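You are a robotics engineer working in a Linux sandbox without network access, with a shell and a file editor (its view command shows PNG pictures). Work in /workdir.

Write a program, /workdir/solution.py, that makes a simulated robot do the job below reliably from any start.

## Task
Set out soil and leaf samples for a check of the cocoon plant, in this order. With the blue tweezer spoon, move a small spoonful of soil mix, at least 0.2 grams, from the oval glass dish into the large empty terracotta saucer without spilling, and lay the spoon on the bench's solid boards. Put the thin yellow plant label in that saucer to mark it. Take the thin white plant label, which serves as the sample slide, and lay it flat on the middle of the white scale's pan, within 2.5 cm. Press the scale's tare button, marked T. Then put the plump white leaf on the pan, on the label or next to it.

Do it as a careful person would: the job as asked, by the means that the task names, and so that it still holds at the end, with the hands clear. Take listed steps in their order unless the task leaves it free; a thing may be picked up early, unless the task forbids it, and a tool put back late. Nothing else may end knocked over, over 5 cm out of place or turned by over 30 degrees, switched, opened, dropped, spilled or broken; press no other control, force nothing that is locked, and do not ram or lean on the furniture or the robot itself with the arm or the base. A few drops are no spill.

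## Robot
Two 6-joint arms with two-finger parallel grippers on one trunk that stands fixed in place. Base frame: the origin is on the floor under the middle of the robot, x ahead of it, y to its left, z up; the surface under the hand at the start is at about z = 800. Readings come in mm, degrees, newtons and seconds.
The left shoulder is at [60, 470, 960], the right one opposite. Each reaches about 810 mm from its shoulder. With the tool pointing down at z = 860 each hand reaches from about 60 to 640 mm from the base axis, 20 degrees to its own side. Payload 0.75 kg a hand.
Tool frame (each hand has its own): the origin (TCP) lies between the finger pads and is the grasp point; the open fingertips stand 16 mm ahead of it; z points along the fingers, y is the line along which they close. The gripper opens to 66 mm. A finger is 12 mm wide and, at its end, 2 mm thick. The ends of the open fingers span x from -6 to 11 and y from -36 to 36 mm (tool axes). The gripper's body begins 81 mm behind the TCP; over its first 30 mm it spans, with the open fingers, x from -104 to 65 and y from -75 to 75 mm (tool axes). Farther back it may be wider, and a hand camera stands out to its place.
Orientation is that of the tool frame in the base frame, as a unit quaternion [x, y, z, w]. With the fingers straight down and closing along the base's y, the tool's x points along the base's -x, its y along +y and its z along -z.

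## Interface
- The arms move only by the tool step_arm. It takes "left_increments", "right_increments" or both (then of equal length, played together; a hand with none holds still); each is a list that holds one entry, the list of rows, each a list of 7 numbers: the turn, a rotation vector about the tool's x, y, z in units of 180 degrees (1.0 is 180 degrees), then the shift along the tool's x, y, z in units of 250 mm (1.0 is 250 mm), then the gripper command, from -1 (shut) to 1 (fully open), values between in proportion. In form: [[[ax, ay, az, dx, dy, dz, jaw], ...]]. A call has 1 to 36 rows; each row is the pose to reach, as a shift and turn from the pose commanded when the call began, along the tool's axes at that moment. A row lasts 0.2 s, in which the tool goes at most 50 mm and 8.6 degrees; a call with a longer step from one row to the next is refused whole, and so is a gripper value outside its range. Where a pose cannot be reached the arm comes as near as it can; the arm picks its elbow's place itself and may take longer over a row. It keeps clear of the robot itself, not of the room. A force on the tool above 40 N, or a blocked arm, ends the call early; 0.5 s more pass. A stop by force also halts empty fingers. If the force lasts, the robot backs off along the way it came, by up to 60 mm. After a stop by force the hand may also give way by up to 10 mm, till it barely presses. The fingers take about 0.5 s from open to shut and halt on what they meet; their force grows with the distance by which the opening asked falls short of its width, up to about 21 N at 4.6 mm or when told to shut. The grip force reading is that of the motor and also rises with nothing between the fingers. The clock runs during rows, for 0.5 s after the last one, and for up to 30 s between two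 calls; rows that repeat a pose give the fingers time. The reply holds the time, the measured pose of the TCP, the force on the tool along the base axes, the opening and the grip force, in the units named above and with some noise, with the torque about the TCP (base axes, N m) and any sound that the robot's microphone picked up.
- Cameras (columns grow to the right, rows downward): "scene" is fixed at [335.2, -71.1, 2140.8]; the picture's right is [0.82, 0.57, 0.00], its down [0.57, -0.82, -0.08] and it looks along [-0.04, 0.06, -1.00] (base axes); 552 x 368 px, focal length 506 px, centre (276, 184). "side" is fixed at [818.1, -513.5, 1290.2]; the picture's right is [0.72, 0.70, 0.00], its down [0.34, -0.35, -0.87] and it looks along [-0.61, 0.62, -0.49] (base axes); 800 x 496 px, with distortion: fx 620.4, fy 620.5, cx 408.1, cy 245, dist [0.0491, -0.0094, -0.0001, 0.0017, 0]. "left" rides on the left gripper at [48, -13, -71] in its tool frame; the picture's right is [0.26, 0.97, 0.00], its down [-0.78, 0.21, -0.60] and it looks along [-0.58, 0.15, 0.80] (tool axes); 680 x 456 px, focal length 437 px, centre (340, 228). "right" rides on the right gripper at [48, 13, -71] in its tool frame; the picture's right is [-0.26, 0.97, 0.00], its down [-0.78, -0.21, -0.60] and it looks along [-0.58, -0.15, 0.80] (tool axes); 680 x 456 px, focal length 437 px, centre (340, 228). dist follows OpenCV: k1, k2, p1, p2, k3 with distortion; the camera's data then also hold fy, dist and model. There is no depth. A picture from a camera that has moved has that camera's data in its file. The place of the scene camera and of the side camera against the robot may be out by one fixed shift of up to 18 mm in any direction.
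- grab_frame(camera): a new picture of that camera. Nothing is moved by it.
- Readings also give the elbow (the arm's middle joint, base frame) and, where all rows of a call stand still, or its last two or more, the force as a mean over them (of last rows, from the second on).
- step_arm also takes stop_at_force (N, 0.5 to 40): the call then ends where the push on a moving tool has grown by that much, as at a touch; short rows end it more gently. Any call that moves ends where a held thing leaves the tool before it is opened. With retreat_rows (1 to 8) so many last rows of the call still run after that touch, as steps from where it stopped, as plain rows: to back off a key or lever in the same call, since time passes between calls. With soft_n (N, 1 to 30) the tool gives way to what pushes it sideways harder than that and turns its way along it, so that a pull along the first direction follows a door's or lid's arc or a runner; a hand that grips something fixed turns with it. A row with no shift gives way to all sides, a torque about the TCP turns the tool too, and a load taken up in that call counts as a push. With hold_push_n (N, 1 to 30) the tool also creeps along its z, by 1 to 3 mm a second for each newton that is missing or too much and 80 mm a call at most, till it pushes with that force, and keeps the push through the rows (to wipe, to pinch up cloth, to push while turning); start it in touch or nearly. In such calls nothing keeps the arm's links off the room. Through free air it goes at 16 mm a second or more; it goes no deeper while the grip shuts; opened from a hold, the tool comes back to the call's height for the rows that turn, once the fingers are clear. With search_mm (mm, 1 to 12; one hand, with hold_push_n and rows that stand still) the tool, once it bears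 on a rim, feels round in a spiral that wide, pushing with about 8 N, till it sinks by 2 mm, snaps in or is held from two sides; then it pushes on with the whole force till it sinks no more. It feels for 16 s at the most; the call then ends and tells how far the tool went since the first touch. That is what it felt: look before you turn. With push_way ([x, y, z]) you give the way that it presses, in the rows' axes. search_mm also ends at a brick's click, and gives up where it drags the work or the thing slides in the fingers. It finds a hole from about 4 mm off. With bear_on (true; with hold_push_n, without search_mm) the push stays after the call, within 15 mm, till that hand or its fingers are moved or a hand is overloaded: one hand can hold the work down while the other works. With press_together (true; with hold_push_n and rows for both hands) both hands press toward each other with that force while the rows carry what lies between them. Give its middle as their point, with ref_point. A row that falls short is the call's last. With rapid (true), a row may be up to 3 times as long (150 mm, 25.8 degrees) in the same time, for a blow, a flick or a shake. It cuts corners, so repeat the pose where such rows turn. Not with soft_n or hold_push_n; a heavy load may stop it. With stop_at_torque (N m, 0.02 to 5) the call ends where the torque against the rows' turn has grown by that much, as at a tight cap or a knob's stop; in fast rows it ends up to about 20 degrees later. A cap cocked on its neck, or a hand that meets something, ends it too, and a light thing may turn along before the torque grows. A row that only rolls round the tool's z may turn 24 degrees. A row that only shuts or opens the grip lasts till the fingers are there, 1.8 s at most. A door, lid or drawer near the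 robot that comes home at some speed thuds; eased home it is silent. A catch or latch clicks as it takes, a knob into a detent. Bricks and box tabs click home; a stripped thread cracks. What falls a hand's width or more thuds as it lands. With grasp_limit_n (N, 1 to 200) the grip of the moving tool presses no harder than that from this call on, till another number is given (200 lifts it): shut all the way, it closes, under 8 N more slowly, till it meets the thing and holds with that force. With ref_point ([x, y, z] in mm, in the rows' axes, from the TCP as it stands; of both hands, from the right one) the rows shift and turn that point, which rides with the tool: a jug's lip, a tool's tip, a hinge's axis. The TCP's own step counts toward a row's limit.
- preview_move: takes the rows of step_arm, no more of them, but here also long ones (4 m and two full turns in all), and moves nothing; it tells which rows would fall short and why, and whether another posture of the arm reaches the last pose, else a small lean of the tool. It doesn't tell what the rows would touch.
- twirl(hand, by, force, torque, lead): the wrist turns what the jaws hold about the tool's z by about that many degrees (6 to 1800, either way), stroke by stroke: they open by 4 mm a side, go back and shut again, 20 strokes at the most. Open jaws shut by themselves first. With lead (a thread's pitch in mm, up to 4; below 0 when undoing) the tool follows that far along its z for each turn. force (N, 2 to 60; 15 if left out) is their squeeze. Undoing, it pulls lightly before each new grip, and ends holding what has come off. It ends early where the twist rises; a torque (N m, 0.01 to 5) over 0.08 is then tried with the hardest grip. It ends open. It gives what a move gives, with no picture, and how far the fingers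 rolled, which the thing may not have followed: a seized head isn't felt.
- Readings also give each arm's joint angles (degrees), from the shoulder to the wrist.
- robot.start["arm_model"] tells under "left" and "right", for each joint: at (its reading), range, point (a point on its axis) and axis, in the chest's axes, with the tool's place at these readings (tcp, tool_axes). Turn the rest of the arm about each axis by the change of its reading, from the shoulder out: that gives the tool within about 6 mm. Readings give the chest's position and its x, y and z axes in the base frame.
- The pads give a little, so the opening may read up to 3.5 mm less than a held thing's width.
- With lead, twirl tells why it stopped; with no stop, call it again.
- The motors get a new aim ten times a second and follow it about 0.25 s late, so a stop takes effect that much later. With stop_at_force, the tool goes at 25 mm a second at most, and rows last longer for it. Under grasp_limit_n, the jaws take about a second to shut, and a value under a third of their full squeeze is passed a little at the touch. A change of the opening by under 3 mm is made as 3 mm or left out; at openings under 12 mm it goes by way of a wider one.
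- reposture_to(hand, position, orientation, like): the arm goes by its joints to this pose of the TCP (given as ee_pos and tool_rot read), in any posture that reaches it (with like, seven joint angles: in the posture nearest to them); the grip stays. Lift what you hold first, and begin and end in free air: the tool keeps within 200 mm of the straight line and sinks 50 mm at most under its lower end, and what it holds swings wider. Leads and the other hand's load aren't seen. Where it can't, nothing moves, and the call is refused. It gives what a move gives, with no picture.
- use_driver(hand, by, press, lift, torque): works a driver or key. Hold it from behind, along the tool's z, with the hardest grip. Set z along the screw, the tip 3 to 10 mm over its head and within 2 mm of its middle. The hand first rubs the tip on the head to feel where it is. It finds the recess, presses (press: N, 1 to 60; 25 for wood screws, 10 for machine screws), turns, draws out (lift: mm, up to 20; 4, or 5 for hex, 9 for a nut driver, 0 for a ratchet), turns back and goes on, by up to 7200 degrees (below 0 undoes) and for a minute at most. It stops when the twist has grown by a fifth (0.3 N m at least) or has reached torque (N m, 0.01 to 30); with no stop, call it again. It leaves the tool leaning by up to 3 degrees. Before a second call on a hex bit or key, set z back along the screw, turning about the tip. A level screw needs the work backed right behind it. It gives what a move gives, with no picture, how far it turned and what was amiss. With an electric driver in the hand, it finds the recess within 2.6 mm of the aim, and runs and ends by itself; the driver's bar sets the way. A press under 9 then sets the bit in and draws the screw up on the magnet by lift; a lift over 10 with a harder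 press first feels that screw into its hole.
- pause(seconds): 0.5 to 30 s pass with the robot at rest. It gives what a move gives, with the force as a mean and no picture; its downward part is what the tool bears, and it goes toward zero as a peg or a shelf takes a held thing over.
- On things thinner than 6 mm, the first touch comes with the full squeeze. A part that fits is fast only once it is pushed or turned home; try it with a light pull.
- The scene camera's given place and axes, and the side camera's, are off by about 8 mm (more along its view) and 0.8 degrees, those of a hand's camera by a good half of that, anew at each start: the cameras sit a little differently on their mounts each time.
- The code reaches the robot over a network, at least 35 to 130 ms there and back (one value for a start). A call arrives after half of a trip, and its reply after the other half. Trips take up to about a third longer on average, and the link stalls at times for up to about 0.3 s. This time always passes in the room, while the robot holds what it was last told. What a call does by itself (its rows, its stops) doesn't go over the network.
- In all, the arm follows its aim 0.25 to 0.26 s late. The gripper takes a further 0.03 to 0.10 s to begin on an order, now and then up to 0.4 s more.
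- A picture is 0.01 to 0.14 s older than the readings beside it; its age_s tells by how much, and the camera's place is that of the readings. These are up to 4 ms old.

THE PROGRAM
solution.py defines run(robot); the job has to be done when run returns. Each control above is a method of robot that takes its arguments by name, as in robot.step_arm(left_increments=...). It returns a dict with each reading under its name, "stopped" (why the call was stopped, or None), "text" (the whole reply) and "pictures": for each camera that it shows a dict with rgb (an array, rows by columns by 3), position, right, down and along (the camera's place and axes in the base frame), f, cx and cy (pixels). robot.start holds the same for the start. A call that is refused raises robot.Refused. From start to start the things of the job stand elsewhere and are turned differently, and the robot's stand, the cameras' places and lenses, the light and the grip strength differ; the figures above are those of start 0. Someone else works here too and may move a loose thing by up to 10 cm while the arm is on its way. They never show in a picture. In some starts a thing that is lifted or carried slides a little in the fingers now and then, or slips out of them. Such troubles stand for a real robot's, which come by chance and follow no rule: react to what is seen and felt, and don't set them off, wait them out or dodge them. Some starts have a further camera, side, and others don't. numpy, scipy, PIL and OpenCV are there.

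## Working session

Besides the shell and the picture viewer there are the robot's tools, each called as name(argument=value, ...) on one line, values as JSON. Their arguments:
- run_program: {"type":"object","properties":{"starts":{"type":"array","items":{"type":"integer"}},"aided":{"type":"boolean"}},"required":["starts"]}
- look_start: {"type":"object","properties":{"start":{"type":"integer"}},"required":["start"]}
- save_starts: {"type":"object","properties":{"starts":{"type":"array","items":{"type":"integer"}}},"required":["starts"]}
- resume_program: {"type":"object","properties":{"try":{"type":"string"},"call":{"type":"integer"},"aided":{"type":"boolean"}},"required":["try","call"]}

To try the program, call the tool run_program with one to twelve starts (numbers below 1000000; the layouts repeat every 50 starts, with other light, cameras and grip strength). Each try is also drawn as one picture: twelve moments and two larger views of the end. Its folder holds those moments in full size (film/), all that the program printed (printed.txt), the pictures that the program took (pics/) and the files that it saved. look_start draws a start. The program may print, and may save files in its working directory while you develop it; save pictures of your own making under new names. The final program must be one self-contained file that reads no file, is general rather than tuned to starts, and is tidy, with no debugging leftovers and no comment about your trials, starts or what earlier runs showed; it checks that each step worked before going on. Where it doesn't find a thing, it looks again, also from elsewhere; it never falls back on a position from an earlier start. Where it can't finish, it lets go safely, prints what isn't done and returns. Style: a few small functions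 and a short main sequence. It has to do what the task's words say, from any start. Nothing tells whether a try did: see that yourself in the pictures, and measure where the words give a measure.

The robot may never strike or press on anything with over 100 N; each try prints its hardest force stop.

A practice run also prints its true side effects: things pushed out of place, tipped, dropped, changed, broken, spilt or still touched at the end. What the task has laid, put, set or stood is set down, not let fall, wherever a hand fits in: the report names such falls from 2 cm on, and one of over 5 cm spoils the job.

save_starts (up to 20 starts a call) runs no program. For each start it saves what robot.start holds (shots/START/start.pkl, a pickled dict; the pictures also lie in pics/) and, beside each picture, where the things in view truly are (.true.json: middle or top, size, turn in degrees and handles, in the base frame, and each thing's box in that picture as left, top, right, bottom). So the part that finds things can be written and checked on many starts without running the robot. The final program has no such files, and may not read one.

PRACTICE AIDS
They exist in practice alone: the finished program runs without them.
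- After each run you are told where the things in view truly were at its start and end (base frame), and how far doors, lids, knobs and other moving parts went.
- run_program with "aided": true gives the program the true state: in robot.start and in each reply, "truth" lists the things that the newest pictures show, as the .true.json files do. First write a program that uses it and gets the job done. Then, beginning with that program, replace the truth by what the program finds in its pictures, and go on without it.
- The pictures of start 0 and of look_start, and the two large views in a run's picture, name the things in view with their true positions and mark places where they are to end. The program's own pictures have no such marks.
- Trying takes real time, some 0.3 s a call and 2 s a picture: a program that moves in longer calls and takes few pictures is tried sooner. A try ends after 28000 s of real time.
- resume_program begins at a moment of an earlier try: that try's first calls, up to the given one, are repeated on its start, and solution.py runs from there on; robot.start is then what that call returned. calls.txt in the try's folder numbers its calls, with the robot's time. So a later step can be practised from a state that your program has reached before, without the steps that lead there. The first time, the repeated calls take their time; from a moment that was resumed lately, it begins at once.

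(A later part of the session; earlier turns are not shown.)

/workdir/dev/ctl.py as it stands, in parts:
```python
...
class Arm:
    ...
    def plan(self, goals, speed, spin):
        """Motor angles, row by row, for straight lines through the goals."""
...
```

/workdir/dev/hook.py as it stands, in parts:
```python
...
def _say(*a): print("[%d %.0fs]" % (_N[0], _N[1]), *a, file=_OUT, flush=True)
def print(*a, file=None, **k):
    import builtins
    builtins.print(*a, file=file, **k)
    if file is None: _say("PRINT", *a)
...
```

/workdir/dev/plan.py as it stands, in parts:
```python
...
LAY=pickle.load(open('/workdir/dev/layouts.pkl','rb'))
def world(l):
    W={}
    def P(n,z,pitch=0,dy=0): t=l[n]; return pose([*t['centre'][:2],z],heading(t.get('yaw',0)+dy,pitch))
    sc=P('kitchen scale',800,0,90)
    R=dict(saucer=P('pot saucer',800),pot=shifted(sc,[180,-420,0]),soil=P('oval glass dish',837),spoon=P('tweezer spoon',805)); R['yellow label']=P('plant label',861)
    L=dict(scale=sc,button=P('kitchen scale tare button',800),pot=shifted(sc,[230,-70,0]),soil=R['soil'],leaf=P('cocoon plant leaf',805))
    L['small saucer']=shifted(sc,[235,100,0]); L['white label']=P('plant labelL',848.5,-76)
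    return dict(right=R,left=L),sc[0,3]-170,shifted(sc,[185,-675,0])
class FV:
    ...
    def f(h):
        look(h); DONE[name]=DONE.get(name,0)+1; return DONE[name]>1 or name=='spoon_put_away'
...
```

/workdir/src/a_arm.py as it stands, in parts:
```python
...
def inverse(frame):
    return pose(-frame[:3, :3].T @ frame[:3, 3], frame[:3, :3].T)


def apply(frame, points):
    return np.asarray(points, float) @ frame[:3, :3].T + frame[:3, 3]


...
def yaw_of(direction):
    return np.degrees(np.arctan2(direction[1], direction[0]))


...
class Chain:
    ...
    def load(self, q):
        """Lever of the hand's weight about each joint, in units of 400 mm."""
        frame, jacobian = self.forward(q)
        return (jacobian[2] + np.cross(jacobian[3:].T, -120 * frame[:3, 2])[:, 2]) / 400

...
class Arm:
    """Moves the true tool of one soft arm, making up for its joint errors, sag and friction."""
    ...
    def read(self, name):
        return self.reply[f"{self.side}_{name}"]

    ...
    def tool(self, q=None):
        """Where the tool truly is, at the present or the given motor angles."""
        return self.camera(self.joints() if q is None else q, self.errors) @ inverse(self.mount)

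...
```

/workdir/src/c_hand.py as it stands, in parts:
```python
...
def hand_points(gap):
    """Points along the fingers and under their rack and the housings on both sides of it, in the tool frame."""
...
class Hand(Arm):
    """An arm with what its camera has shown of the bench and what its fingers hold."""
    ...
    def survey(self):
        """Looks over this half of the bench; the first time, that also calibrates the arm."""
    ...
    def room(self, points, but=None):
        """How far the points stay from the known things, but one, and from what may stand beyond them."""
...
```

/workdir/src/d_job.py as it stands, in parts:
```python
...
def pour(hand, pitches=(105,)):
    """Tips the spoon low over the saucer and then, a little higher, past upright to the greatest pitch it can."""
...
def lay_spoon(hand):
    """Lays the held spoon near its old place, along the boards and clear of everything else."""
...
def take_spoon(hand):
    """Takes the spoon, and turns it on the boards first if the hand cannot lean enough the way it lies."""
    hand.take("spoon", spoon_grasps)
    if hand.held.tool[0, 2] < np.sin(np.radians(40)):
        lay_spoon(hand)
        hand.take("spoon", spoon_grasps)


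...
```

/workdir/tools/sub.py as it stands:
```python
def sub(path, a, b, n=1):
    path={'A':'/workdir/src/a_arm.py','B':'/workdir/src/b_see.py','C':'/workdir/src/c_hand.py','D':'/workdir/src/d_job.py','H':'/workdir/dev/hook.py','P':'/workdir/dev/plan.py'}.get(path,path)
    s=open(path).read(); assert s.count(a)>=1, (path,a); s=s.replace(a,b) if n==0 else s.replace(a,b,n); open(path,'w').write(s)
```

```bash
cd /workdir && sed -n 840,1245p solution.py
```

```text
    def room(self, points, but=None):
        """How far the points stay from the known things, but one, and from what may stand beyond them."""
        x, y, z = (points - [self.front, 0, BENCH]).T
        names = BLOCKS.keys() & self.known.keys()
        outermost = max([self.sign * self.known[name][1, 3] for name in names
                         if self.known[name][0, 3] > self.front + 2.7 * BOARD], default=0)
        spare = [np.maximum(4 * BOARD + 10 - x, z - 170),                                     # the rack behind
                 np.maximum.reduce([2.4 * BOARD - x, outermost + 130 - self.sign * y, z - 120])]   # the row of pots
        for name in names - {but}:
            *half, rounding, height = BLOCKS[name]
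            local = apply(inverse(self.known[name]), points)[:, :2]
            beside = np.linalg.norm(np.maximum(np.abs(local) - half, 0), axis=1) - rounding
            spare.append(np.maximum(beside, z - height))
        return np.min(spare, 0)

    def strain(self, poses):
        """What it costs that the elbow or the wrist comes near straight on the way through the poses."""
        if not all(map(self.in_reach, poses)):
            return np.inf
        lead = self.route(poses[0]) if self.held else [self.above(poses[0])]
        q = self.aim if self.held else self.posture(lead[0])
        aims = None if q is None else self.path(q, [*lead, *poses], 60, 15)
        elbow, wrist = (0, 0) if aims is None else np.degrees(np.abs(aims).min(0))[[2, 4]]
        return max(0, 55 - elbow) / 3 + max(0, 25 - wrist) / 4 if wrist > 14 else np.inf

    def choose(self, ways, into=None):
        """The way that costs least, counting strain and a lack of room, except in the thing that it leads into."""
        def with_room(way):
            bulk = self.bulk(way.opening)
            lack = max(0, 12 - self.room(np.concatenate([apply(frame, bulk) for frame in way.poses]), into).min())
            return way._replace(cost=way.cost + 0.2 * lack + 0.05 * lack ** 2)

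        best = Way(np.inf, None, None)
        for way in sorted(map(with_room, ways), key=lambda way: way.cost):
            if way.cost >= best.cost:
                break
            best = min(best, way._replace(cost=way.cost + self.strain(way.poses)), key=lambda way: way.cost)
        if best.poses is None:
            raise Trouble(f"the {self.side} arm has no way to get there")
        return best

    def approach(self, name, ways):
        """Goes to the start of the best of ways(the thing's pose) and checks the thing from there; gives the rest."""
        confirmed = False
        for _ in range(4):
            frame = self.known[name]
            way = self.choose(ways(frame), SUPPORTS.get(name, name))
            self.go(way.poses[0], way.opening, within=2)
            seen = self.look().track(name, frame)
            if seen and distance(seen.frame, frame) < 12:
                self.known[name] = seen.frame
            elif not confirmed:
                confirmed = distance(self.locate(name).frame, frame) < 6
                continue
            return [self.known[name] @ inverse(frame) @ later for later in way.poses[1:]]
        raise Trouble(f"the {name} is not where it was seen")

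    def check_grip(self):
        name = self.held.name
        if not GRIPS[name][1] < self.read("finger_gap") < GRIPS[name][2]:
            raise Trouble(f"the {name} is not between the fingers")

    def take(self, name, grasps):
        """Picks the thing up in the best of the ways that grasps(its pose) offers, a little deeper after a miss."""
        self.locate(name)
        grasp = raised(*self.approach(name, grasps), -1.2 * min(self.misses, 3))
        self.misses += 1
        sink = abs(grasp[2, 1]) * (self.opening - 12) / 2     # the lower finger of a tilted hand rises as it shuts
        self.close_in(raised(grasp, sink))
        self.grip(0, 8, sink, grasp_limit_n=GRIPS[name][0])
        self.held = Held(name, inverse(self.known[name]) @ self.tool(), self.known[name])
        self.check_grip()
        self.move(hover(grasp), speed=10)
        self.check_grip()
        self.misses = 0

    def setting(self, cost, frame):
        """The way that sets the held thing down at frame."""
        tool = frame @ self.held.tool
        return Way(cost, [raised(tool, 32), tool], GRIPS[self.held.name][2] + 10)

    def set_down(self, tool):
        """Lowers the hand to that pose, lets go and rises."""
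        self.close_in(tool)
        self.check_grip()
        self.grip(self.read("finger_gap") + 12)
        self.known[self.held.name], self.held, self.fumbled = tool @ inverse(self.held.tool), None, False
        self.move(hover(tool), speed=10)

    def recover(self):
        """Puts back what the fingers still hold, and leaves them open and clear of everything."""
        if self.held:
            self.grip(0)
            name, grasp, origin = self.held
            self.fumbled, tool = self.read("finger_gap") < 3, raised(origin @ grasp, 1)
            if self.fumbled:
                self.known[name] = pose([*(self.tool() @ inverse(grasp))[:2, 3], origin[2, 3]], origin[:3, :3])
            elif distance(self.tool(), tool) > 10:
                self.rise()
                self.move(self.above(tool), hover(tool), tool, speed=15, within=1)
        self.held = None
        self.grip(np.clip(self.read("finger_gap"), 26, OPEN))
        self.rise()


# ---------------------------------------------------------------- the job

LIP = pose([-71, 0, 0])             # the spoon's frame as seen from the lip of its bowl
BUTTON = np.array([-86, -55, 0])    # the tare button as seen from the middle of the scale
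FLOOR = 5.0                         # height of the saucer's floor
TWO_GRAINS = 150                    # square mm that two of the largest grains cover, each of nearly 0.2 g
LABEL_AREA = 1500                   # square mm
WRITING = 155                       # square mm that the writing on a label covers
# The lip's way over the saucer's floor: distance along the heading, height and pitch.
POUR = [(0, 70, -4), (2, 32, 0), (7, 23, 30), (10, 23, 60), (10, 25, 85)]
SPOON_POINTS = np.concatenate([np.linspace([-73, y, 0], [71, y, 0], 12) for y in (-10, 10)])


def wrapped(degrees):
    return (degrees + 180) % 360 - 180


def grasp_way(cost, tool, opening):
    return Way(cost, [hover(tool), tool], opening)


def spoon_grasps(frame):
    """By the neck, if possible with the fingers leaning so far toward the bowl that it can be dipped and tipped."""
    return [grasp_way(abs(lean - 48) / 5, tip_pose(apply(frame, [12, 0, 0]), yaw_of(frame[:3, 0]), lean), 26)
            for lean in (48, 30, 15, 0, -15)]


def spoon_course(point, yaw, course, swing=0):
    """The spoon's poses when its lip follows a course laid out from the point, swinging round as it tips upright."""
    return [pose(point, heading(yaw)) @ pose([along, 0, z], heading(swing * pitch / 90, pitch)) @ LIP
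            for along, z, pitch in course]


def scoop(hand):
    """Dips the spoon at a fresh spot, well away from the dish's wall."""
    soil, ways = hand.known["soil"], []
    depths = np.array([21, 19.5, 17]) + 1.5 * min(len(hand.holes), 3)     # deeper after a spoonful that fell short
    strokes = {pitch: [(-85, 65, 20), (-35, 28, pitch), (-25, 6, pitch), (15, -depth, pitch),
                       (30, 2 - depth, pitch - 4), (35, 0, 11), (36, 38, -4)]
               for pitch, depth in zip((30, 24, 19), depths)}
    for dx, dy, yaw, pitch in product(range(-105, 106, 15), range(-60, 61, 10), range(0, 180, 15), strokes):
        spoons = spoon_course(apply(soil, [dx, dy, 0]), yaw, strokes[pitch])
        points = np.concatenate([apply(spoon, SPOON_POINTS) for spoon in spoons])
        low = apply(inverse(soil), points[points[:, 2] < BENCH + 62])
        outermost = np.hypot(low[:, 0] / 138, low[:, 1] / 96).max()
        if outermost < 0.9:
            poses = [spoon @ hand.held.tool for spoon in spoons]
            dug = sum(max(0, 30 - distance(poses[-1], hole)) for hole in hand.holes)
            ways.append(Way(10 * max(outermost - 0.7, 0) + abs(yaw - 75) / 15 + (30 - pitch) / 3 + dug / 5, poses, 8))
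    start, *stroke = hand.choose(ways, "soil").poses
    hand.go(start, within=2)
    seen = hand.look().track("soil", soil)
    if not seen or distance(seen.frame, soil) > 25:
        raise Trouble("the dish is not where it was seen")
    hand.holes.append(stroke[-1])
    hand.move(*stroke, speed=6, spin=3, wait=3)


def pour(hand):
    """Tips the spoon low over the saucer and then, a little higher, past upright so that no grain stays in it."""
    def ways(saucer):
        for yaw, swing, height in product(range(0, 140, 10), range(0, 106, 15), (40, 55)):
            spoons = spoon_course(apply(saucer, [0, 0, FLOOR]), yaw, POUR + [(5, height, 105)], swing)
            cost = abs(yaw - 75) / 30 + abs(swing - 45) / 60 + (height - 40) / 10
            yield Way(cost, [spoon @ hand.held.tool for spoon in spoons], 8)

    poses = hand.approach("saucer", ways)
    hand.move(*poses, speed=7, spin=4, wait=5)
    hand.move(raised(poses[0], 40), speed=15)


def lay_spoon(hand):
    """Lays the held spoon near its old place, along the boards and clear of everything else."""
    ways = []
    for yaw, dx, dy in product(range(10, 131, 15), range(-60, 61, 15), range(-150, 61, 15)):
        frame = pose([*hand.held.origin[:2, 3] + [dx, dy], BENCH + 6], heading(yaw))
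        points = apply(frame, SPOON_POINTS)
        if hand.on_boards(points, -20).all() and hand.room(points).min() > 20:
            ways.append(hand.setting(abs(yaw - 100) / 15 + np.hypot(dx, dy) / 30, frame))
    over, tool = hand.choose(ways).poses
    hand.go(over)
    hand.set_down(tool)


def granules(hand):
    """Points in the saucer's frame, one for each square mm, where something grey or dark covers its floor."""
    seen, span = hand.locate("saucer"), np.arange(-56, 56.1, 0.5)
    view, floor = seen.view, raised(seen.frame, FLOOR + 3)
    x, y = np.meshgrid(span, span)
    red = np.log(view.rgb[..., 0] + 10.0)
    dark = cv2.morphologyEx(view.plan_view(red, floor, span, span), cv2.MORPH_BLACKHAT, disc(20)) > 0.35
    grey = view.plan_view(view.colour("clay"), floor, span, span) < -0.1
    covered = (dark | grey) & (view.plan_view(view.free(), floor, span, span) > 0.99) & (np.hypot(x, y) < 54)
    covered = cv2.morphologyEx(covered.astype(np.uint8), cv2.MORPH_OPEN, disc(3)) > 0
    return np.c_[x[covered], y[covered], 0 * x[covered]][::4]


def take_spoon(hand):
    """Takes the spoon, and turns it on the boards first if the hand cannot lean enough the way it lies."""
    hand.take("spoon", spoon_grasps)
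    if hand.held.tool[0, 2] < np.sin(np.radians(40)):
        lay_spoon(hand)
        hand.take("spoon", spoon_grasps)


def enough_soil(hand):
    return len(granules(hand)) > TWO_GRAINS


def move_soil(hand):
    hand.locate("soil")
    take_spoon(hand)
    scoop(hand)
    pour(hand)
    lay_spoon(hand)


def spoon_put_away(hand):
    """Whether the spoon lies free on the boards, with nothing but blue to be seen in its bowl."""
    spoon = hand.locate("spoon").frame
    bowl, points, span = spoon @ pose([49, 0, 5]), apply(spoon, SPOON_POINTS), np.arange(-15, 16.0)
    view = hand.look_at(bowl, 200)
    foreign = view.plan_view((view.colour("blue") < -0.25) & view.free(), bowl, span, span[12:-12])
    return foreign.sum() < 12 and hand.on_boards(points).all() and hand.room(points).min() > 0 and not hand.fumbled


def put_spoon_away(hand):
    take_spoon(hand)
    pour(hand)
    lay_spoon(hand)


def saucer_marked(hand):
    """Whether half a label's worth of yellow shows within the saucer's rim."""
    seen, span = hand.locate("saucer"), np.arange(-65, 65.1)
    view = seen.view
    yellow = view.plan_view((view.colour("yellow") > 0) & view.free(), raised(seen.frame, 10), span, span)
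    return yellow[np.hypot(*np.meshgrid(span, span)) < 65].sum() > LABEL_AREA / 2


def mark_saucer(hand):
    def grasps(frame):
        return [grasp_way(abs(wrapped(yaw - hand.outward(frame))) / 90 + abs(lean - 25) / 10,
                          tip_pose(apply(frame, [0, 0, -5]), yaw, lean), 30)
                for yaw in yaw_of(frame[:3, 0]) + np.array([0, 180]) for lean in (25, 15, 5, 35, 45)]

    def places(saucer):
        for swing, aside in product(range(-90, 91, 15), (0, 8, -8)):
            frame = pose([*saucer[:2, 3], BENCH + FLOOR + 11], heading(yaw_of(hand.held.origin[:3, 0]) + swing))
            frame = frame @ pose([0, aside, 0])
            x, y, _ = np.abs(apply(inverse(frame), saucer[:3, 3] + soil)).T
            yield hand.setting(abs(swing) / 60 + abs(aside) / 16 + np.sum(y < np.where(x < 12, 20, 10)) / 15, frame)

    soil = granules(hand) @ hand.known["saucer"][:3, :3].T
    hand.take("yellow label", grasps)
    hand.set_down(*hand.approach("saucer", places))


def pan_of(hand, scale):
    """The frame of the pan's middle, with x pointing away from the scale's button."""
    return scale @ pose(axes=heading(0 if scale[:3, 0] @ hand.rearward > 0 else 180)) @ pose([18, 0, 17.8])


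def locate_scale(hand):
    """Looks at the scale, and for its button at both corners where that can be, the nearer one first."""
    scale = hand.locate("scale").frame
    for corner in sorted((scale @ pose(side * BUTTON) for side in (1, -1)), key=lambda corner: corner[0, 3]):
        seen = hand.find_near("button", corner, 210)
        if seen and distance(seen.frame, corner) < 15:
            hand.known["button"], hand.rearward = seen.frame, scale[:3, 3] - corner[:3, 3]
            return scale
    raise Trouble("the scale's button was not found")


def marks_on_pan(hand):
    """Points on the pan, one for each square mm, that are darker than their surroundings: writing and shadows."""
    pan, span = pan_of(hand, locate_scale(hand)), np.arange(-62, 62.1, 0.5)
    view = hand.look_at(pan, 260)
    grey = view.plan_view(view.grey(), pan, span, span)
    free = view.plan_view(view.free(), pan, span, span) > 0.99
    depth = cv2.morphologyEx(np.where(free, grey, np.median(grey[free])), cv2.MORPH_BLACKHAT, disc(25))
    return span[np.argwhere(depth > 0.18)[::4, ::-1]]


def slide_laid(hand):
    marks = marks_on_pan(hand)
    return len(marks) > WRITING / 2 and np.linalg.norm(marks.mean(0)) < 30


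def lay_slide(hand):
    def grasps(frame):
        return [grasp_way(abs(lean - 60) / 5, tip_pose(apply(frame, [38, 0, -4]), yaw_of(frame[:3, 0]), lean), 32)
                for lean in (60, 50, 70)]

    def places(scale):
        centre = pan_of(hand, scale)[:3, 3] + [0, 0, 8]
        return [hand.setting(abs(swing) / 30, pose(centre, heading(yaw_of(hand.held.origin[:3, 0]) + swing)))
                for swing in range(-90, 91, 15)]

    hand.take("white label", grasps)
    hand.set_down(*hand.approach("scale", places))


def tared(hand):
    return hand.clicked


def press_tare(hand):
    def presses(button):
        tools = [(abs(swing) / 45, tip_pose(apply(button, [0, 0, 20.5]), hand.outward(button) + swing))
                 for swing in (0, 45, -45)]
        return [Way(cost, [raised(tool, 25), tool], 20) for cost, tool in tools]

    locate_scale(hand)
    tool, = hand.approach("button", presses)
    hand.grip(0, grasp_limit_n=200)
    hand.move(raised(tool, 5), speed=8, within=1)
    hand.clicked = any("click" in hand.move(raised(tool, -depth), speed=3) for depth in (3, 6, 9, 13, 17))
    hand.move(raised(tool, 30), speed=10)


def leaf_added(hand):
    return len(marks_on_pan(hand)) > 2 * WRITING and not hand.fumbled


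def add_leaf(hand):
    def grasps(frame):
        twists, leans, tilts = (0, 20, -20, 40, -40, 55, -55), (10, -5, 25, -25, 40, 52), (0, 10, -10, 20, -20)
        for flip, twist, lean, tilt in product((0, 180), twists, leans, tilts):
            yaw = yaw_of(frame[:3, 0]) + flip + twist
            tool = tip_pose(frame[:3, 3], yaw, lean, tilt)
            tool = raised(tool, frame[2, 3] - 4 - apply(tool, hand_points(12))[:, 2].min())
            cost = abs(twist) / 10 + abs(lean - 10) / 20 + abs(tilt) / 5 + abs(wrapped(yaw - hand.outward(frame))) / 90
            yield grasp_way(cost, tool, 24 + 0.33 * abs(twist))

    def places(scale):
        pan = pan_of(hand, scale)
        slide = pose(pan[:3, 3], heading(yaw_of(hand.known["white label"][:3, 0])))
        for yaw, aside in product(range(0, 360, 30), (20, -20)):
            way = hand.setting(0, slide @ pose([0, aside, 6.5], heading(yaw)))
            twist = wrapped(yaw_of(way.poses[0][:3, 1]) - 90 - hand.outward(pan))
            yield way._replace(cost=2 * abs(np.sin(np.radians(yaw))) + abs(twist) / 90)

    name = "leaf"
    if hand.fumbled and hand.look_at(hand.known["scale"], 260).find("leaf on the scale"):
        name = "leaf on the scale"
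        hand.known[name] = raised(hand.known["scale"], 23)
    hand.take(name, grasps)
    hand.set_down(*hand.approach("scale", places))


@contextmanager
def safely(hand):
    """On trouble within, says what it was and has the hand put back what it holds and move clear."""
    troubles = Trouble, hand.robot.Refused, ValueError
    try:
        yield
    except troubles as trouble:
        print(f"Trouble: {trouble}")
        for _ in range(3):
            with suppress(*troubles):
                hand.recover()
                break


def attempt(hand, is_done, step):
    """Does a step, a few times if need be, till it is seen to be done."""
    for tries_left in reversed(range(7)):
        with safely(hand):
            if hand.front is None:
                hand.survey()
            if is_done(hand):
                return True
            if tries_left:
                step(hand)
    return False


def run(robot):
    right = Hand(robot, "right", ["saucer", "pot"], ["soil", "spoon", "yellow label"])
    left = Hand(robot, "left", ["scale", "button", "small saucer"], ["pot", "soil", "white label", "leaf"])
    steps = [(right, enough_soil, move_soil, "soil into the saucer"),
             (right, spoon_put_away, put_spoon_away, "empty spoon onto the boards"),
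             (right, saucer_marked, mark_saucer, "yellow label into the saucer"),
             (left, slide_laid, lay_slide, "white label onto the pan"),
             (left, tared, press_tare, "tare"),
             (left, leaf_added, add_leaf, "leaf onto the pan")]
    working = left
    while steps:
        hand, is_done, step, _ = steps[0]
        if hand is not working:
            with safely(working):
                working.park()
            working = hand
        if not attempt(hand, is_done, step):
            break
        steps.pop(0)
    with safely(working):
        working.park()
    print("Not done: " + ", ".join(words for *_, words in steps) if steps else "All done.")
```

```bash
cd /workdir && cat dev/plan3.py; cat /tmp/p4.py; cat tools/planall.sh; cat tools/sub.py; cat build.sh
```

```text
__name__='x'; exec(open('/workdir/dev/plan.py').read())
for i in map(int,sys.argv[1:]):
    st=pickle.load(open(f'/workdir/shots/{i}/start.pkl','rb'))
    W,FRONT,CREAM=world(LAY[i]); STAT={}; ROWS=[0]; WAYS=[]; t=time.time()
    h=Hand(types.SimpleNamespace(start=st,Refused=KeyError),'right',[],[]); h.survey(); take_spoon(h); lay_spoon(h); take_spoon(h); STAT={}; WAYS=[]
    log=[]; s0=Arm.send
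    def s1(self,aims,**o): log.extend(aims); return s0(self,aims,**o)
    Arm.send=s1; pour(h,(105,113,121)); Arm.send=s0
    T=[h.tool(q) for q in log]; S=[x@inverse(h.held.tool) for x in T]
    k=int(np.argmin([s[2,2] for s in S])); w=apply(T[k],h.chain.wrist)
    P=np.concatenate([apply(x,hand_points(8)) for x in T])
    Wr=np.array([apply(x,h.chain.wrist*f) for x in T for f in(.7,1)])
    c=np.maximum(np.linalg.norm(Wr[:,:2]-CREAM[:2,3],axis=1)-60,Wr[:,2]-917).min()
    print(i,'pitch %.0f lip h %.0f'%(np.degrees(np.arccos(S[k][2,2])),apply(S[k],[71,0,0])[2]-805),'low %.0f room %.0f wrist room %.0f cream %.0f/%.0f'%(P[:,2].min(),h.room(P,'saucer').min(),h.room(Wr).min(),STAT['cream'][0],c),'q5 %.0f q3 %.0f'%(STAT['q5'][0],STAT['q3'][0]),WAYS[0],'%.0fs'%(time.time()-t),flush=True)
__name__='x'; exec(open('/workdir/dev/plan.py').read())
for i in (0,26,19):
  for pitches in((105,),(105,113,121)):
    st=pickle.load(open(f'/workdir/shots/{i}/start.pkl','rb'))
    W,FRONT,CREAM=world(LAY[i]); STAT={}; ROWS=[0]; WAYS=[]
    h=Hand(types.SimpleNamespace(start=st,Refused=KeyError),'right',[],[]); h.survey(); take_spoon(h); lay_spoon(h); take_spoon(h)
    log=[]; s0=Arm.send
    def s1(self,aims,**o): log.append(aims); return s0(self,aims,**o)
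    Arm.send=s1; pour(h,pitches); Arm.send=s0
    for aims in log[-2:]:
        r=[h.room(apply(h.tool(q),hand_points(8)),'saucer').min() for q in aims]; k=int(np.argmin(r)); S=h.tool(aims[k])@inverse(h.held.tool)
        print(i,pitches,'min %.0f at %d/%d pitch %.0f'%(r[k],k,len(r),np.degrees(np.arccos(S[2,2]))),end=' | ')
    print()
cd /workdir; (python3 dev/plan.py $(seq 0 24) > /tmp/p1.txt 2>&1 &  python3 dev/plan.py $(seq 25 49) > /tmp/p2.txt 2>&1; wait); cat /tmp/p1.txt /tmp/p2.txt | tr -d '\n' | sed -E 's/([0-9]s)([0-9]+ )/\1\n\2/g' | sed -e 's/All done.   //' -e "s/'//g" -e 's/move_soil/ms/g' -e 's/mark_saucer/mk/' -e 's/ | rows.*//' -e 's/ away [0-9]* saucer -14 slide 0 tare -1//' | cut -c1-200 > /tmp/p.txt
def sub(path, a, b, n=1):
    path={'A':'/workdir/src/a_arm.py','B':'/workdir/src/b_see.py','C':'/workdir/src/c_hand.py','D':'/workdir/src/d_job.py','H':'/workdir/dev/hook.py','P':'/workdir/dev/plan.py'}.get(path,path)
    s=open(path).read(); assert s.count(a)>=1, (path,a); s=s.replace(a,b) if n==0 else s.replace(a,b,n); open(path,'w').write(s)
#!/bin/sh
# build.sh [extra dev files]
cd /workdir; cat src/a_arm.py src/b_see.py src/c_hand.py src/d_job.py "$@" > solution.py; python3 -m py_compile solution.py && wc -l solution.py
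```

```bash
cd /workdir && python3 - <<'E'
exec(open('tools/sub.py').read())
sub('D','POUR = [(0, 70, -4), (2, 32, 0), (7, 23, 30),','POUR = [(0, 70, -4), (2, 32, 0), (5, 27, 15), (7, 23, 30),')
E
head -30 dev/plan.py | cut -c1-220; (python3 dev/plan3.py $(seq 0 24) > /tmp/q1.txt 2>&1 & python3 dev/plan3.py $(seq 25 49) > /tmp/q2.txt 2>&1; wait); cat /tmp/q1.txt /tmp/q2.txt | cut -c1-150
```

```text
# offline: runs the job's motion planning on all layouts with perfect perception
import pickle,sys,time,types
exec(''.join(open('/workdir/src/'+f).read() for f in ('a_arm.py','b_see.py','c_hand.py','d_job.py')))
np.set_printoptions(precision=1,suppress=True,linewidth=200)
LAY=pickle.load(open('/workdir/dev/layouts.pkl','rb'))
def world(l):
    W={}
    def P(n,z,pitch=0,dy=0): t=l[n]; return pose([*t['centre'][:2],z],heading(t.get('yaw',0)+dy,pitch))
    sc=P('kitchen scale',800,0,90)
    R=dict(saucer=P('pot saucer',800),pot=shifted(sc,[180,-420,0]),soil=P('oval glass dish',837),spoon=P('tweezer spoon',805)); R['yellow label']=P('plant label',861)
    L=dict(scale=sc,button=P('kitchen scale tare button',800),pot=shifted(sc,[230,-70,0]),soil=R['soil'],leaf=P('cocoon plant leaf',805))
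    L['small saucer']=shifted(sc,[235,100,0]); L['white label']=P('plant labelL',848.5,-76)
    return dict(right=R,left=L),sc[0,3]-170,shifted(sc,[185,-675,0])
class FV:
    def __init__(s,h): s.h=h
    def track(s,n,f,*a,**k): return Sighting(n,f,1,None,s)
    def find(s,n,height=None): return [Sighting(n,s.h.known[n if height is None else 'saucer'],1,None,s)]
def send(self,aims,**o):
    for q in aims:
        T=self.tool(q); P=apply(T,hand_points(self.opening if self.opening else 10))
        if self.known:
            r=self.room(P); k=r.argmin()
            if r[k]<STAT.get(STEP[0],(1e9,))[0]: STAT[STEP[0]]=(r[k],)
        c=np.maximum(np.linalg.norm(P[:,:2]-CREAM[:2,3],axis=1)-60,P[:,2]-917).min(); STAT['cream']=min(STAT.get('cream',(1e9,)),(c,STEP[0],ROWS[0]))
        STAT['q5']=min(STAT.get('q5',(1e9,)),(abs(np.degrees(q[4])),STEP[0],ROWS[0])); STAT['q3']=min(STAT.get('q3',(1e9,)),(np.degrees(q[2]),STEP[0],ROWS[0]))
    self.aim=aims[-1]; ROWS[0]+=len(aims); return 'click'
Arm.send=send; Arm.anchor=lambda s:None; Arm.settle=lambda *a:None
_j=Arm.joints
Arm.joints=lambda s: s.aim if hasattr(s,'aim') else _j(s)
_r=Arm.read
0 pitch 121 lip h 40 low 827 room 3 wrist room 77 cream 66/115 q5 22 q3 76 0.7 1s
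1 pitch 121 lip h 40 low 827 room 20 wrist room 88 cream 30/106 q5 35 q3 100 0.2 1s
2 pitch 121 lip h 40 low 827 room 7 wrist room 80 cream 40/106 q5 28 q3 83 0.4 1s
3 pitch 121 lip h 40 low 827 room 6 wrist room 80 cream 73/120 q5 22 q3 86 0.7 1s
4 pitch 121 lip h 40 low 827 room 10 wrist room 83 cream 46/112 q5 27 q3 84 0.4 1s
5 pitch 121 lip h 40 low 827 room 3 wrist room 77 cream 66/115 q5 22 q3 86 0.7 1s
6 pitch 121 lip h 40 low 827 room 3 wrist room 77 cream 66/115 q5 21 q3 95 0.7 1s
7 pitch 121 lip h 40 low 827 room 3 wrist room 77 cream 66/115 q5 22 q3 86 0.7 1s
8 pitch 121 lip h 40 low 827 room 12 wrist room 86 cream 61/121 q5 29 q3 99 0.4 1s
9 pitch 121 lip h 40 low 827 room 3 wrist room 77 cream 66/115 q5 22 q3 86 0.7 1s
10 pitch 121 lip h 40 low 827 room 7 wrist room 80 cream 39/105 q5 29 q3 93 0.4 1s
11 pitch 121 lip h 40 low 827 room 11 wrist room 88 cream 76/135 q5 27 q3 96 0.4 1s
12 pitch 121 lip h 40 low 827 room 3 wrist room 77 cream 66/115 q5 22 q3 76 0.7 1s
13 pitch 121 lip h 40 low 827 room 3 wrist room 77 cream 66/115 q5 22 q3 86 0.7 1s
14 pitch 121 lip h 40 low 827 room 3 wrist room 77 cream 66/115 q5 22 q3 86 0.7 1s
15 pitch 121 lip h 40 low 827 room 3 wrist room 77 cream 66/115 q5 21 q3 95 0.7 1s
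16 pitch 121 lip h 40 low 827 room 3 wrist room 77 cream 66/115 q5 23 q3 82 0.7 1s
17 pitch 121 lip h 40 low 827 room 3 wrist room 77 cream 66/115 q5 25 q3 73 0.7 1s
18 pitch 121 lip h 40 low 827 room 3 wrist room 77 cream 66/115 q5 25 q3 73 0.7 1s
19 pitch 121 lip h 40 low 827 room 3 wrist room 76 cream 50/111 q5 24 q3 77 0.7 1s
20 pitch 121 lip h 40 low 827 room 7 wrist room 80 cream 33/100 q5 29 q3 94 0.4 1s
21 pitch 121 lip h 40 low 827 room 4 wrist room 81 cream 69/120 q5 32 q3 72 0.4 1s
22 pitch 121 lip h 40 low 827 room 9 wrist room 84 cream 37/104 q5 37 q3 105 0.2 1s
23 pitch 121 lip h 40 low 827 room 3 wrist room 77 cream 38/103 q5 32 q3 84 0.4 1s
24 pitch 121 lip h 40 low 827 room 6 wrist room 80 cream 46/111 q5 32 q3 78 0.4 1s
25 pitch 121 lip h 40 low 827 room 5 wrist room 81 cream 69/120 q5 31 q3 58 0.4 1s
26 pitch 121 lip h 40 low 827 room 0 wrist room 75 cream 65/111 q5 22 q3 84 0.7 1s
27 pitch 121 lip h 40 low 827 room 3 wrist room 77 cream 66/115 q5 22 q3 86 0.7 1s
28 pitch 121 lip h 40 low 827 room 7 wrist room 80 cream 38/104 q5 29 q3 99 0.4 1s
29 pitch 121 lip h 40 low 827 room 3 wrist room 77 cream 66/115 q5 21 q3 94 0.7 1s
30 pitch 121 lip h 40 low 827 room 3 wrist room 77 cream 66/115 q5 22 q3 76 0.7 1s
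31 pitch 121 lip h 40 low 827 room 3 wrist room 83 cream 52/120 q5 24 q3 81 0.8 1s
32 pitch 121 lip h 40 low 827 room 2 wrist room 76 cream 40/104 q5 33 q3 65 0.4 1s
33 pitch 121 lip h 40 low 827 room 3 wrist room 77 cream 66/115 q5 22 q3 76 0.7 1s
34 pitch 121 lip h 40 low 827 room 10 wrist room 88 cream 75/133 q5 30 q3 83 0.4 1s
35 pitch 121 lip h 40 low 827 room 3 wrist room 77 cream 66/115 q5 21 q3 94 0.7 1s
36 pitch 121 lip h 40 low 827 room 14 wrist room 88 cream 61/126 q5 28 q3 96 0.4 1s
37 pitch 121 lip h 40 low 827 room 3 wrist room 77 cream 66/115 q5 26 q3 61 0.7 1s
38 pitch 121 lip h 40 low 827 room 3 wrist room 77 cream 66/115 q5 22 q3 76 0.7 1s
39 pitch 121 lip h 40 low 827 room 3 wrist room 77 cream 66/115 q5 22 q3 86 0.7 1s
40 pitch 121 lip h 40 low 827 room 3 wrist room 77 cream 66/115 q5 22 q3 86 0.7 1s
41 pitch 121 lip h 40 low 827 room 6 wrist room 80 cream 65/116 q5 22 q3 88 0.7 1s
42 pitch 121 lip h 40 low 827 room 3 wrist room 77 cream 66/115 q5 22 q3 86 0.7 1s
43 pitch 121 lip h 40 low 827 room 3 wrist room 75 cream 54/111 q5 21 q3 96 0.7 1s
44 pitch 121 lip h 40 low 827 room 3 wrist room 77 cream 66/115 q5 22 q3 86 0.7 1s
45 pitch 121 lip h 40 low 827 room 3 wrist room 77 cream 66/115 q5 21 q3 95 0.7 1s
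46 pitch 121 lip h 40 low 827 room 6 wrist room 80 cream 38/103 q5 29 q3 92 0.4 1s
47 pitch 121 lip h 40 low 827 room 3 wrist room 77 cream 66/115 q5 25 q3 73 0.7 1s
48 pitch 121 lip h 40 low 827 room 3 wrist room 77 cream 66/115 q5 22 q3 86 0.7 1s
49 pitch 121 lip h 40 low 827 room 12 wrist room 88 cream 57/123 q5 31 q3 83 0.4 1s
```

```bash
cd /workdir && python3 /tmp/p4.py; cat > /tmp/p5.py <<'E'
__name__='x'; exec(open('/workdir/dev/plan.py').read())
for i in (0,26):
  for pitches in((105,),(105,113,121)):
    st=pickle.load(open(f'/workdir/shots/{i}/start.pkl','rb'))
    W,FRONT,CREAM=world(LAY[i]); STAT={}; ROWS=[0]; WAYS=[]
    h=Hand(types.SimpleNamespace(start=st,Refused=KeyError),'right',[],[]); h.survey(); take_spoon(h); lay_spoon(h); take_spoon(h)
    log=[]; s0=Arm.send
    def s1(self,aims,**o): log.append(aims); return s0(self,aims,**o)
    Arm.send=s1; pour(h,pitches); Arm.send=s0
    aims=log[-2]
    P=np.concatenate([apply(h.tool(q),hand_points(8)) for q in aims]); r=h.room(P,'saucer'); k=r.argmin()
    S=h.tool(aims[0])@inverse(h.held.tool)
    print(i,pitches,'yaw',yaw_of(-S[:3,0]),r[k],P[k],hand_points(8)[k%len(hand_points(8))],{n:f[:3,3] for n,f in h.known.items()})
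E
python3 /tmp/p5.py
```

```text
0 (105,) min 12 at 17/54 pitch 28 | 0 (105,) min 27 at 0/28 pitch 103 | 
0 (105, 113, 121) min 3 at 17/69 pitch 24 | 0 (105, 113, 121) min 30 at 8/35 pitch 101 | 
26 (105,) min 9 at 16/54 pitch 26 | 26 (105,) min 27 at 0/28 pitch 103 | 
26 (105, 113, 121) min 0 at 16/69 pitch 21 | 26 (105, 113, 121) min 25 at 7/35 pitch 104 | 
19 (105,) min 11 at 17/54 pitch 28 | 19 (105,) min 27 at 0/28 pitch 103 | 
19 (105, 113, 121) min 3 at 17/69 pitch 24 | 19 (105, 113, 121) min 42 at 33/35 pitch 0 | 
0 (105,) yaw -111.81267815479028 12.241567831322357 [ 495.8 -268.3  929.9] [ 28. -75. -72.] {'yellow label': array([ 570., -130.,  861.]), 'spoon': array([ 270., -167.,  806.]), 'soil': array([410.,  45., 837.]), 'pot': array([ 570., -130.,  800.]), 'saucer': array([ 430., -160.,  800.])}
0 (105, 113, 121) yaw -113.02202562645111 2.7867011542839464 [ 506.2 -268.6  922.8] [ 28. -75. -72.] {'yellow label': array([ 570., -130.,  861.]), 'spoon': array([ 270., -167.,  806.]), 'soil': array([410.,  45., 837.]), 'pot': array([ 570., -130.,  800.]), 'saucer': array([ 430., -160.,  800.])}
26 (105,) yaw -111.81239573157296 8.594518168390891 [ 499.4 -319.   925.7] [ 28. -75. -72.] {'yellow label': array([ 570., -180.,  861.]), 'spoon': array([ 311., -220.,  806.]), 'soil': array([410.,  -5., 837.]), 'pot': array([ 570., -180.,  800.]), 'saucer': array([ 437., -205.,  800.])}
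26 (105, 113, 121) yaw -113.0216894878498 0.13037612474755633 [ 507.9 -321.8  917.5] [ 28. -75. -72.] {'yellow label': array([ 570., -180.,  861.]), 'spoon': array([ 311., -220.,  806.]), 'soil': array([410.,  -5., 837.]), 'pot': array([ 570., -180.,  800.]), 'saucer': array([ 437., -205.,  800.])}
```

```bash
cd /workdir && cat dev/hook.py | cut -c1-200 | head -70; cat tools/sum.py | head -40; ls dev
```

```text
# ======================= DEV ONLY: logging against the truth
import pickle, time, traceback, os
_H = []; _T = {}; _LOOKS = []; _LOG = []; _T0 = time.process_time()
_NAMES = {"spoon": "tweezer spoon", "saucer": "pot saucer", "soil": "oval glass dish", "scale": "kitchen scale", "leaf": "cocoon plant leaf",
          "button": "kitchen scale tare button", "small saucer": "fertiliser saucer"}
def _note(truth):
    for t in truth or []:
        if "centre" not in t: continue
        n = t["name"]
        if n == "plant label": n = "white label" if t["centre"][1] > 20 else "yellow label"
        if n == "little terracotta pot": n = "potL" if t["centre"][1] > 20 else "potR"
        if n in _T and np.linalg.norm(np.subtract(_T[n]["centre"], t["centre"])) > 3 and "prong" not in n and not any(h.held and _NAMES.get(h.held.name, h.held.name) in (n, "") or h.held and "label" i
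            _say("    ~", n, _T[n]["centre"], "->", t["centre"], t.get("yaw"), t.get("tilt"))
        _T[n] = dict(t, _n=_N[0])
def _tr(name, side="right"):
    if name == "pot": name = "potL" if side == "left" else "potR"
    return _T.get(_NAMES.get(name, name))
def _f(frame): return "(%.1f %.1f %.1f | %.0f %.0f)" % (*frame[:3, 3], yaw_of(frame[:3, 0]), -np.degrees(np.arcsin(frame[2, 0])))
def _ts(name, side):
    t = _tr(name, side)
    return "" if t is None else "true %s y%s t%s" % (t["centre"], t.get("yaw"), t.get("tilt"))
_OUT = open("dev.txt", "w")
def _say(*a): print("[%d %.0fs]" % (_N[0], _N[1]), *a, file=_OUT, flush=True)
def print(*a, file=None, **k):
    import builtins
    builtins.print(*a, file=file, **k)
    if file is None: _say("PRINT", *a)
_N = [0, 0]
class _Spy:
    def __init__(s, r): s.r = r; s.start = r.start; s.Refused = r.Refused; _note(r.start.get("truth"))
    def __getattr__(s, k):
        f = getattr(s.r, k)
        def g(**kw):
            out = f(**kw); _N[0] += 1; _N[1] = out.get("time", _N[1]); _note(out.get("truth"))
            if "heard" in out.get("text", ""): _say([l for l in out["text"].split("\n") if "heard" in l])
            if out.get("stopped"): _say("STOP", out["stopped"])
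            return out
        return g
def _wrap(cls, name, after):
    f = getattr(cls, name)
    def g(self, *a, **k):
        out = f(self, *a, **k); after(self, out, *a, **k); return out
    g.__name__ = name
    setattr(cls, name, g)
def _look(h, v):
    _LOOKS.append(dict(n=_N[0], side=h.side, q=v.q, gap=v.gap, held=None if h.held is None else tuple(h.held), truth=dict(_T), known=dict(h.known),
                       errors=h.errors.copy(), mount=h.mount.copy(), wood=h.wood, front=h.front, by=[f.name for f in traceback.extract_stack()[-7:-2]]))
_wrap(Hand, "look", _look)
_REL = {}
def _rel(h, *a, **k):
    if not h.held: return
    t = _tr(h.held.name)
    if t and t.get("_n") == _N[0]:
        E = h.tool() @ inverse(h.held.tool); r = apply(E, [0, 0, 0]) - t["centre"]
        _say("      held", h.held.name, np.round(-r @ E[:3, :3], 1), "yaw/tilt", t.get("yaw"), t.get("tilt"), "exp", _f(E), "gap", h.read("finger_gap"))
_wrap(Hand, "look", _rel)
_wrap(Hand, "__init__", lambda h, *a: _H.append(h))
_mp = marks_on_pan
def marks_on_pan(h):
    o = _mp(h); _say("  marks", len(o), np.round(o.mean(0)) if len(o) else ""); return o
_wrap(Hand, "survey", lambda h, o: _say("survey", h.side, "front %.1f" % h.front, "cpu %.0f" % (time.process_time() - _T0), "; ".join("%s %.2f %.0f,%.0f" % (s.name, s.match, *s.frame[:2, 3]) for s in 
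_wrap(Hand, "locate", lambda h, o, n: _say("locate", n, _f(o.frame), "m%.2f" % o.match, _ts(n, h.side)))
_wrap(Hand, "choose", lambda h, o, w, *a: _say("  way cost %.1f room %.0f" % (o.cost, h.room(np.concatenate([apply(f, hand_points(o.opening)) for f in o.poses]), *a).min()), "z axis", np.round(o.poses
_wrap(View, "track", lambda v, o, n, f, *a, **k: _say("  track", n, None if o is None else "%s m%.2f d%.1f" % (_f(o.frame), o.match, distance(o.frame, f)), _ts(n, v.hand.side)))
_wrap(Arm, "grip", lambda h, o, op, *a, **k: _say("  grip", round(op), "->", h.read("finger_gap"), "tip", np.round(apply(h.tool(), [0, 0, TIP]), 1)))
_wrap(Arm, "close_in", lambda h, o, g: _say("  closed in, off by", np.round(h.tool()[:3, 3] - g[:3, 3], 1), "force", h.read("wrist_force")))
def _sent(h, o, aims, **k): _LOG.append((h.side, h.aim.copy(), h.direction.copy(), h.joints(), h.chain.solve(h.command, h.aim)[0], _N[0], h.read('wrist_force')))
_wrap(Arm, "send", _sent)
# compact digest of dev.txt files: python3 tools/sum.py 029
import sys,glob,re
import numpy as np
for d in sorted(glob.glob('/workdir/runs/%s_*'%sys.argv[1])):
    try: L=open(d+'/dev.txt').read().split('\n')
    except: continue
    out=[];held={}
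    for x in L:
        m=re.match(r'\[(\d+) (\d+)s\] +(.*)',x)
        if not m: continue
        n,t,s=m.groups()
        if s.startswith('PRINT') and 'All done' not in s or s.startswith('STOP'): out.append(n+':'+s[:110])
        elif s.startswith('~'): out.append(n+':'+re.sub(r'\.0','',s))
        elif s.startswith('granules'): out.append('g'+s.split()[1])
        elif s.startswith('marks') and s.split()[1]!='0': out.append('m'+re.sub(r'[ .]+',' ',s[6:]))
        elif s.startswith('survey'): out.append('S'+s.split()[1][0])
        elif s.startswith('track'):
            k=re.search(r'm([\d.]+) d([\d.]+)',s)
            if not k or float(k.group(1))<0.78 or float(k.group(2))>(12 if 'soil' in s else 7): out.append(n+':tr '+re.match(r'track ([a-z ]+)',s).group(1)+(k.group(0) if k else 'None'))
        elif s.startswith('closed in'):
            v=np.array(re.search(r'\[(.*?)\]',s).group(1).split(),float)
            if np.abs(v).max()>3.5: out.append(n+':off'+str(v))
        elif s.startswith('way cost'):
            k=re.match(r'way cost ([\d.]+) room (-?\d+)',s)
            if float(k.group(2))<6: out.append(n+':room'+k.group(2))
        elif s.startswith('grip 0'):
            g=float(s.split()[3])
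            if not(g<0.5 or 6<g<7.6 or 9<g<12 or 15.3<g<16.3): out.append(n+':gap%s'%g)
    print(d.split('_start')[1],'(%ss)'%t,'; '.join(out))
an1.py
an2.py
an3.py
an4.py
an5.py
an6.py
an7.py
ba1.py
ba2.py
ba3.py
cal0.py
ctl.py
e1.py
e2.py
e3.py
e4.py
e5.py
e6.py
fake.py
fin1.py
hook.py
kin.py
layouts.pkl
lib0.py
load.py
off.py
plan.py
plan2.py
plan3.py
res.py
see.py
t1.py
t2.py
t3.py
t4.py
t5.py
t6.py
t7.py
t8.py
vis0.py
x1.py
x2.py
x3.py
x4.py
x5.py
x6.py
x7.py
x8.py
```

```bash
cd /workdir && cat > dev/repour.py <<'E'

# DEV ONLY: always empty the spoon a second time, and end after the spoon is put away
_spa = spoon_put_away
def spoon_put_away(hand):
    ok = _spa(hand); _say("PRINT spoon put away", ok, hand.emptyings)
    return ok and hand.emptyings > 0
def saucer_marked(hand): raise SystemExit
_run0 = run
def run(robot):
    try: _run0(robot)
    except SystemExit: pass
E
tail -30 dev/hook.py | cut -c1-160 | tail -22; ./build.sh dev/hook.py dev/repour.py
```

```text
_ls = locate_scale
def locate_scale(h):
    o = _ls(h); _say("  button", _f(h.known["button"]), np.round(apply(inverse(o), h.known["button"][:3, 3]), 1)); return o
_gr = granules
def granules(h):
    o = _gr(h); _say("  granules", len(o)); return o
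def _told(f):
    def g(h):
        o = f(h); _say("==", f.__name__, o); return o
    g.__name__ = f.__name__; return g
for _n in "enough_soil move_soil spoon_put_away put_spoon_away saucer_marked mark_saucer slide_laid lay_slide tared press_tare leaf_added add_leaf".split():
    globals()[_n] = _told(globals()[_n])
_wrap(Hand, "recover", lambda h, o: _say("== recover"))
_run = run
def run(robot):
    try:
        (globals().get("_test") or _run)(_Spy(robot))
    except Exception:
        print(traceback.format_exc())
    finally:
        st = {k: v for k, v in robot.start.items() if k != "pictures"}
        pickle.dump((st, _LOOKS, _LOG), open("log.pkl", "wb")); _say("cpu %.0f" % (time.process_time() - _T0))
1351 solution.py
```

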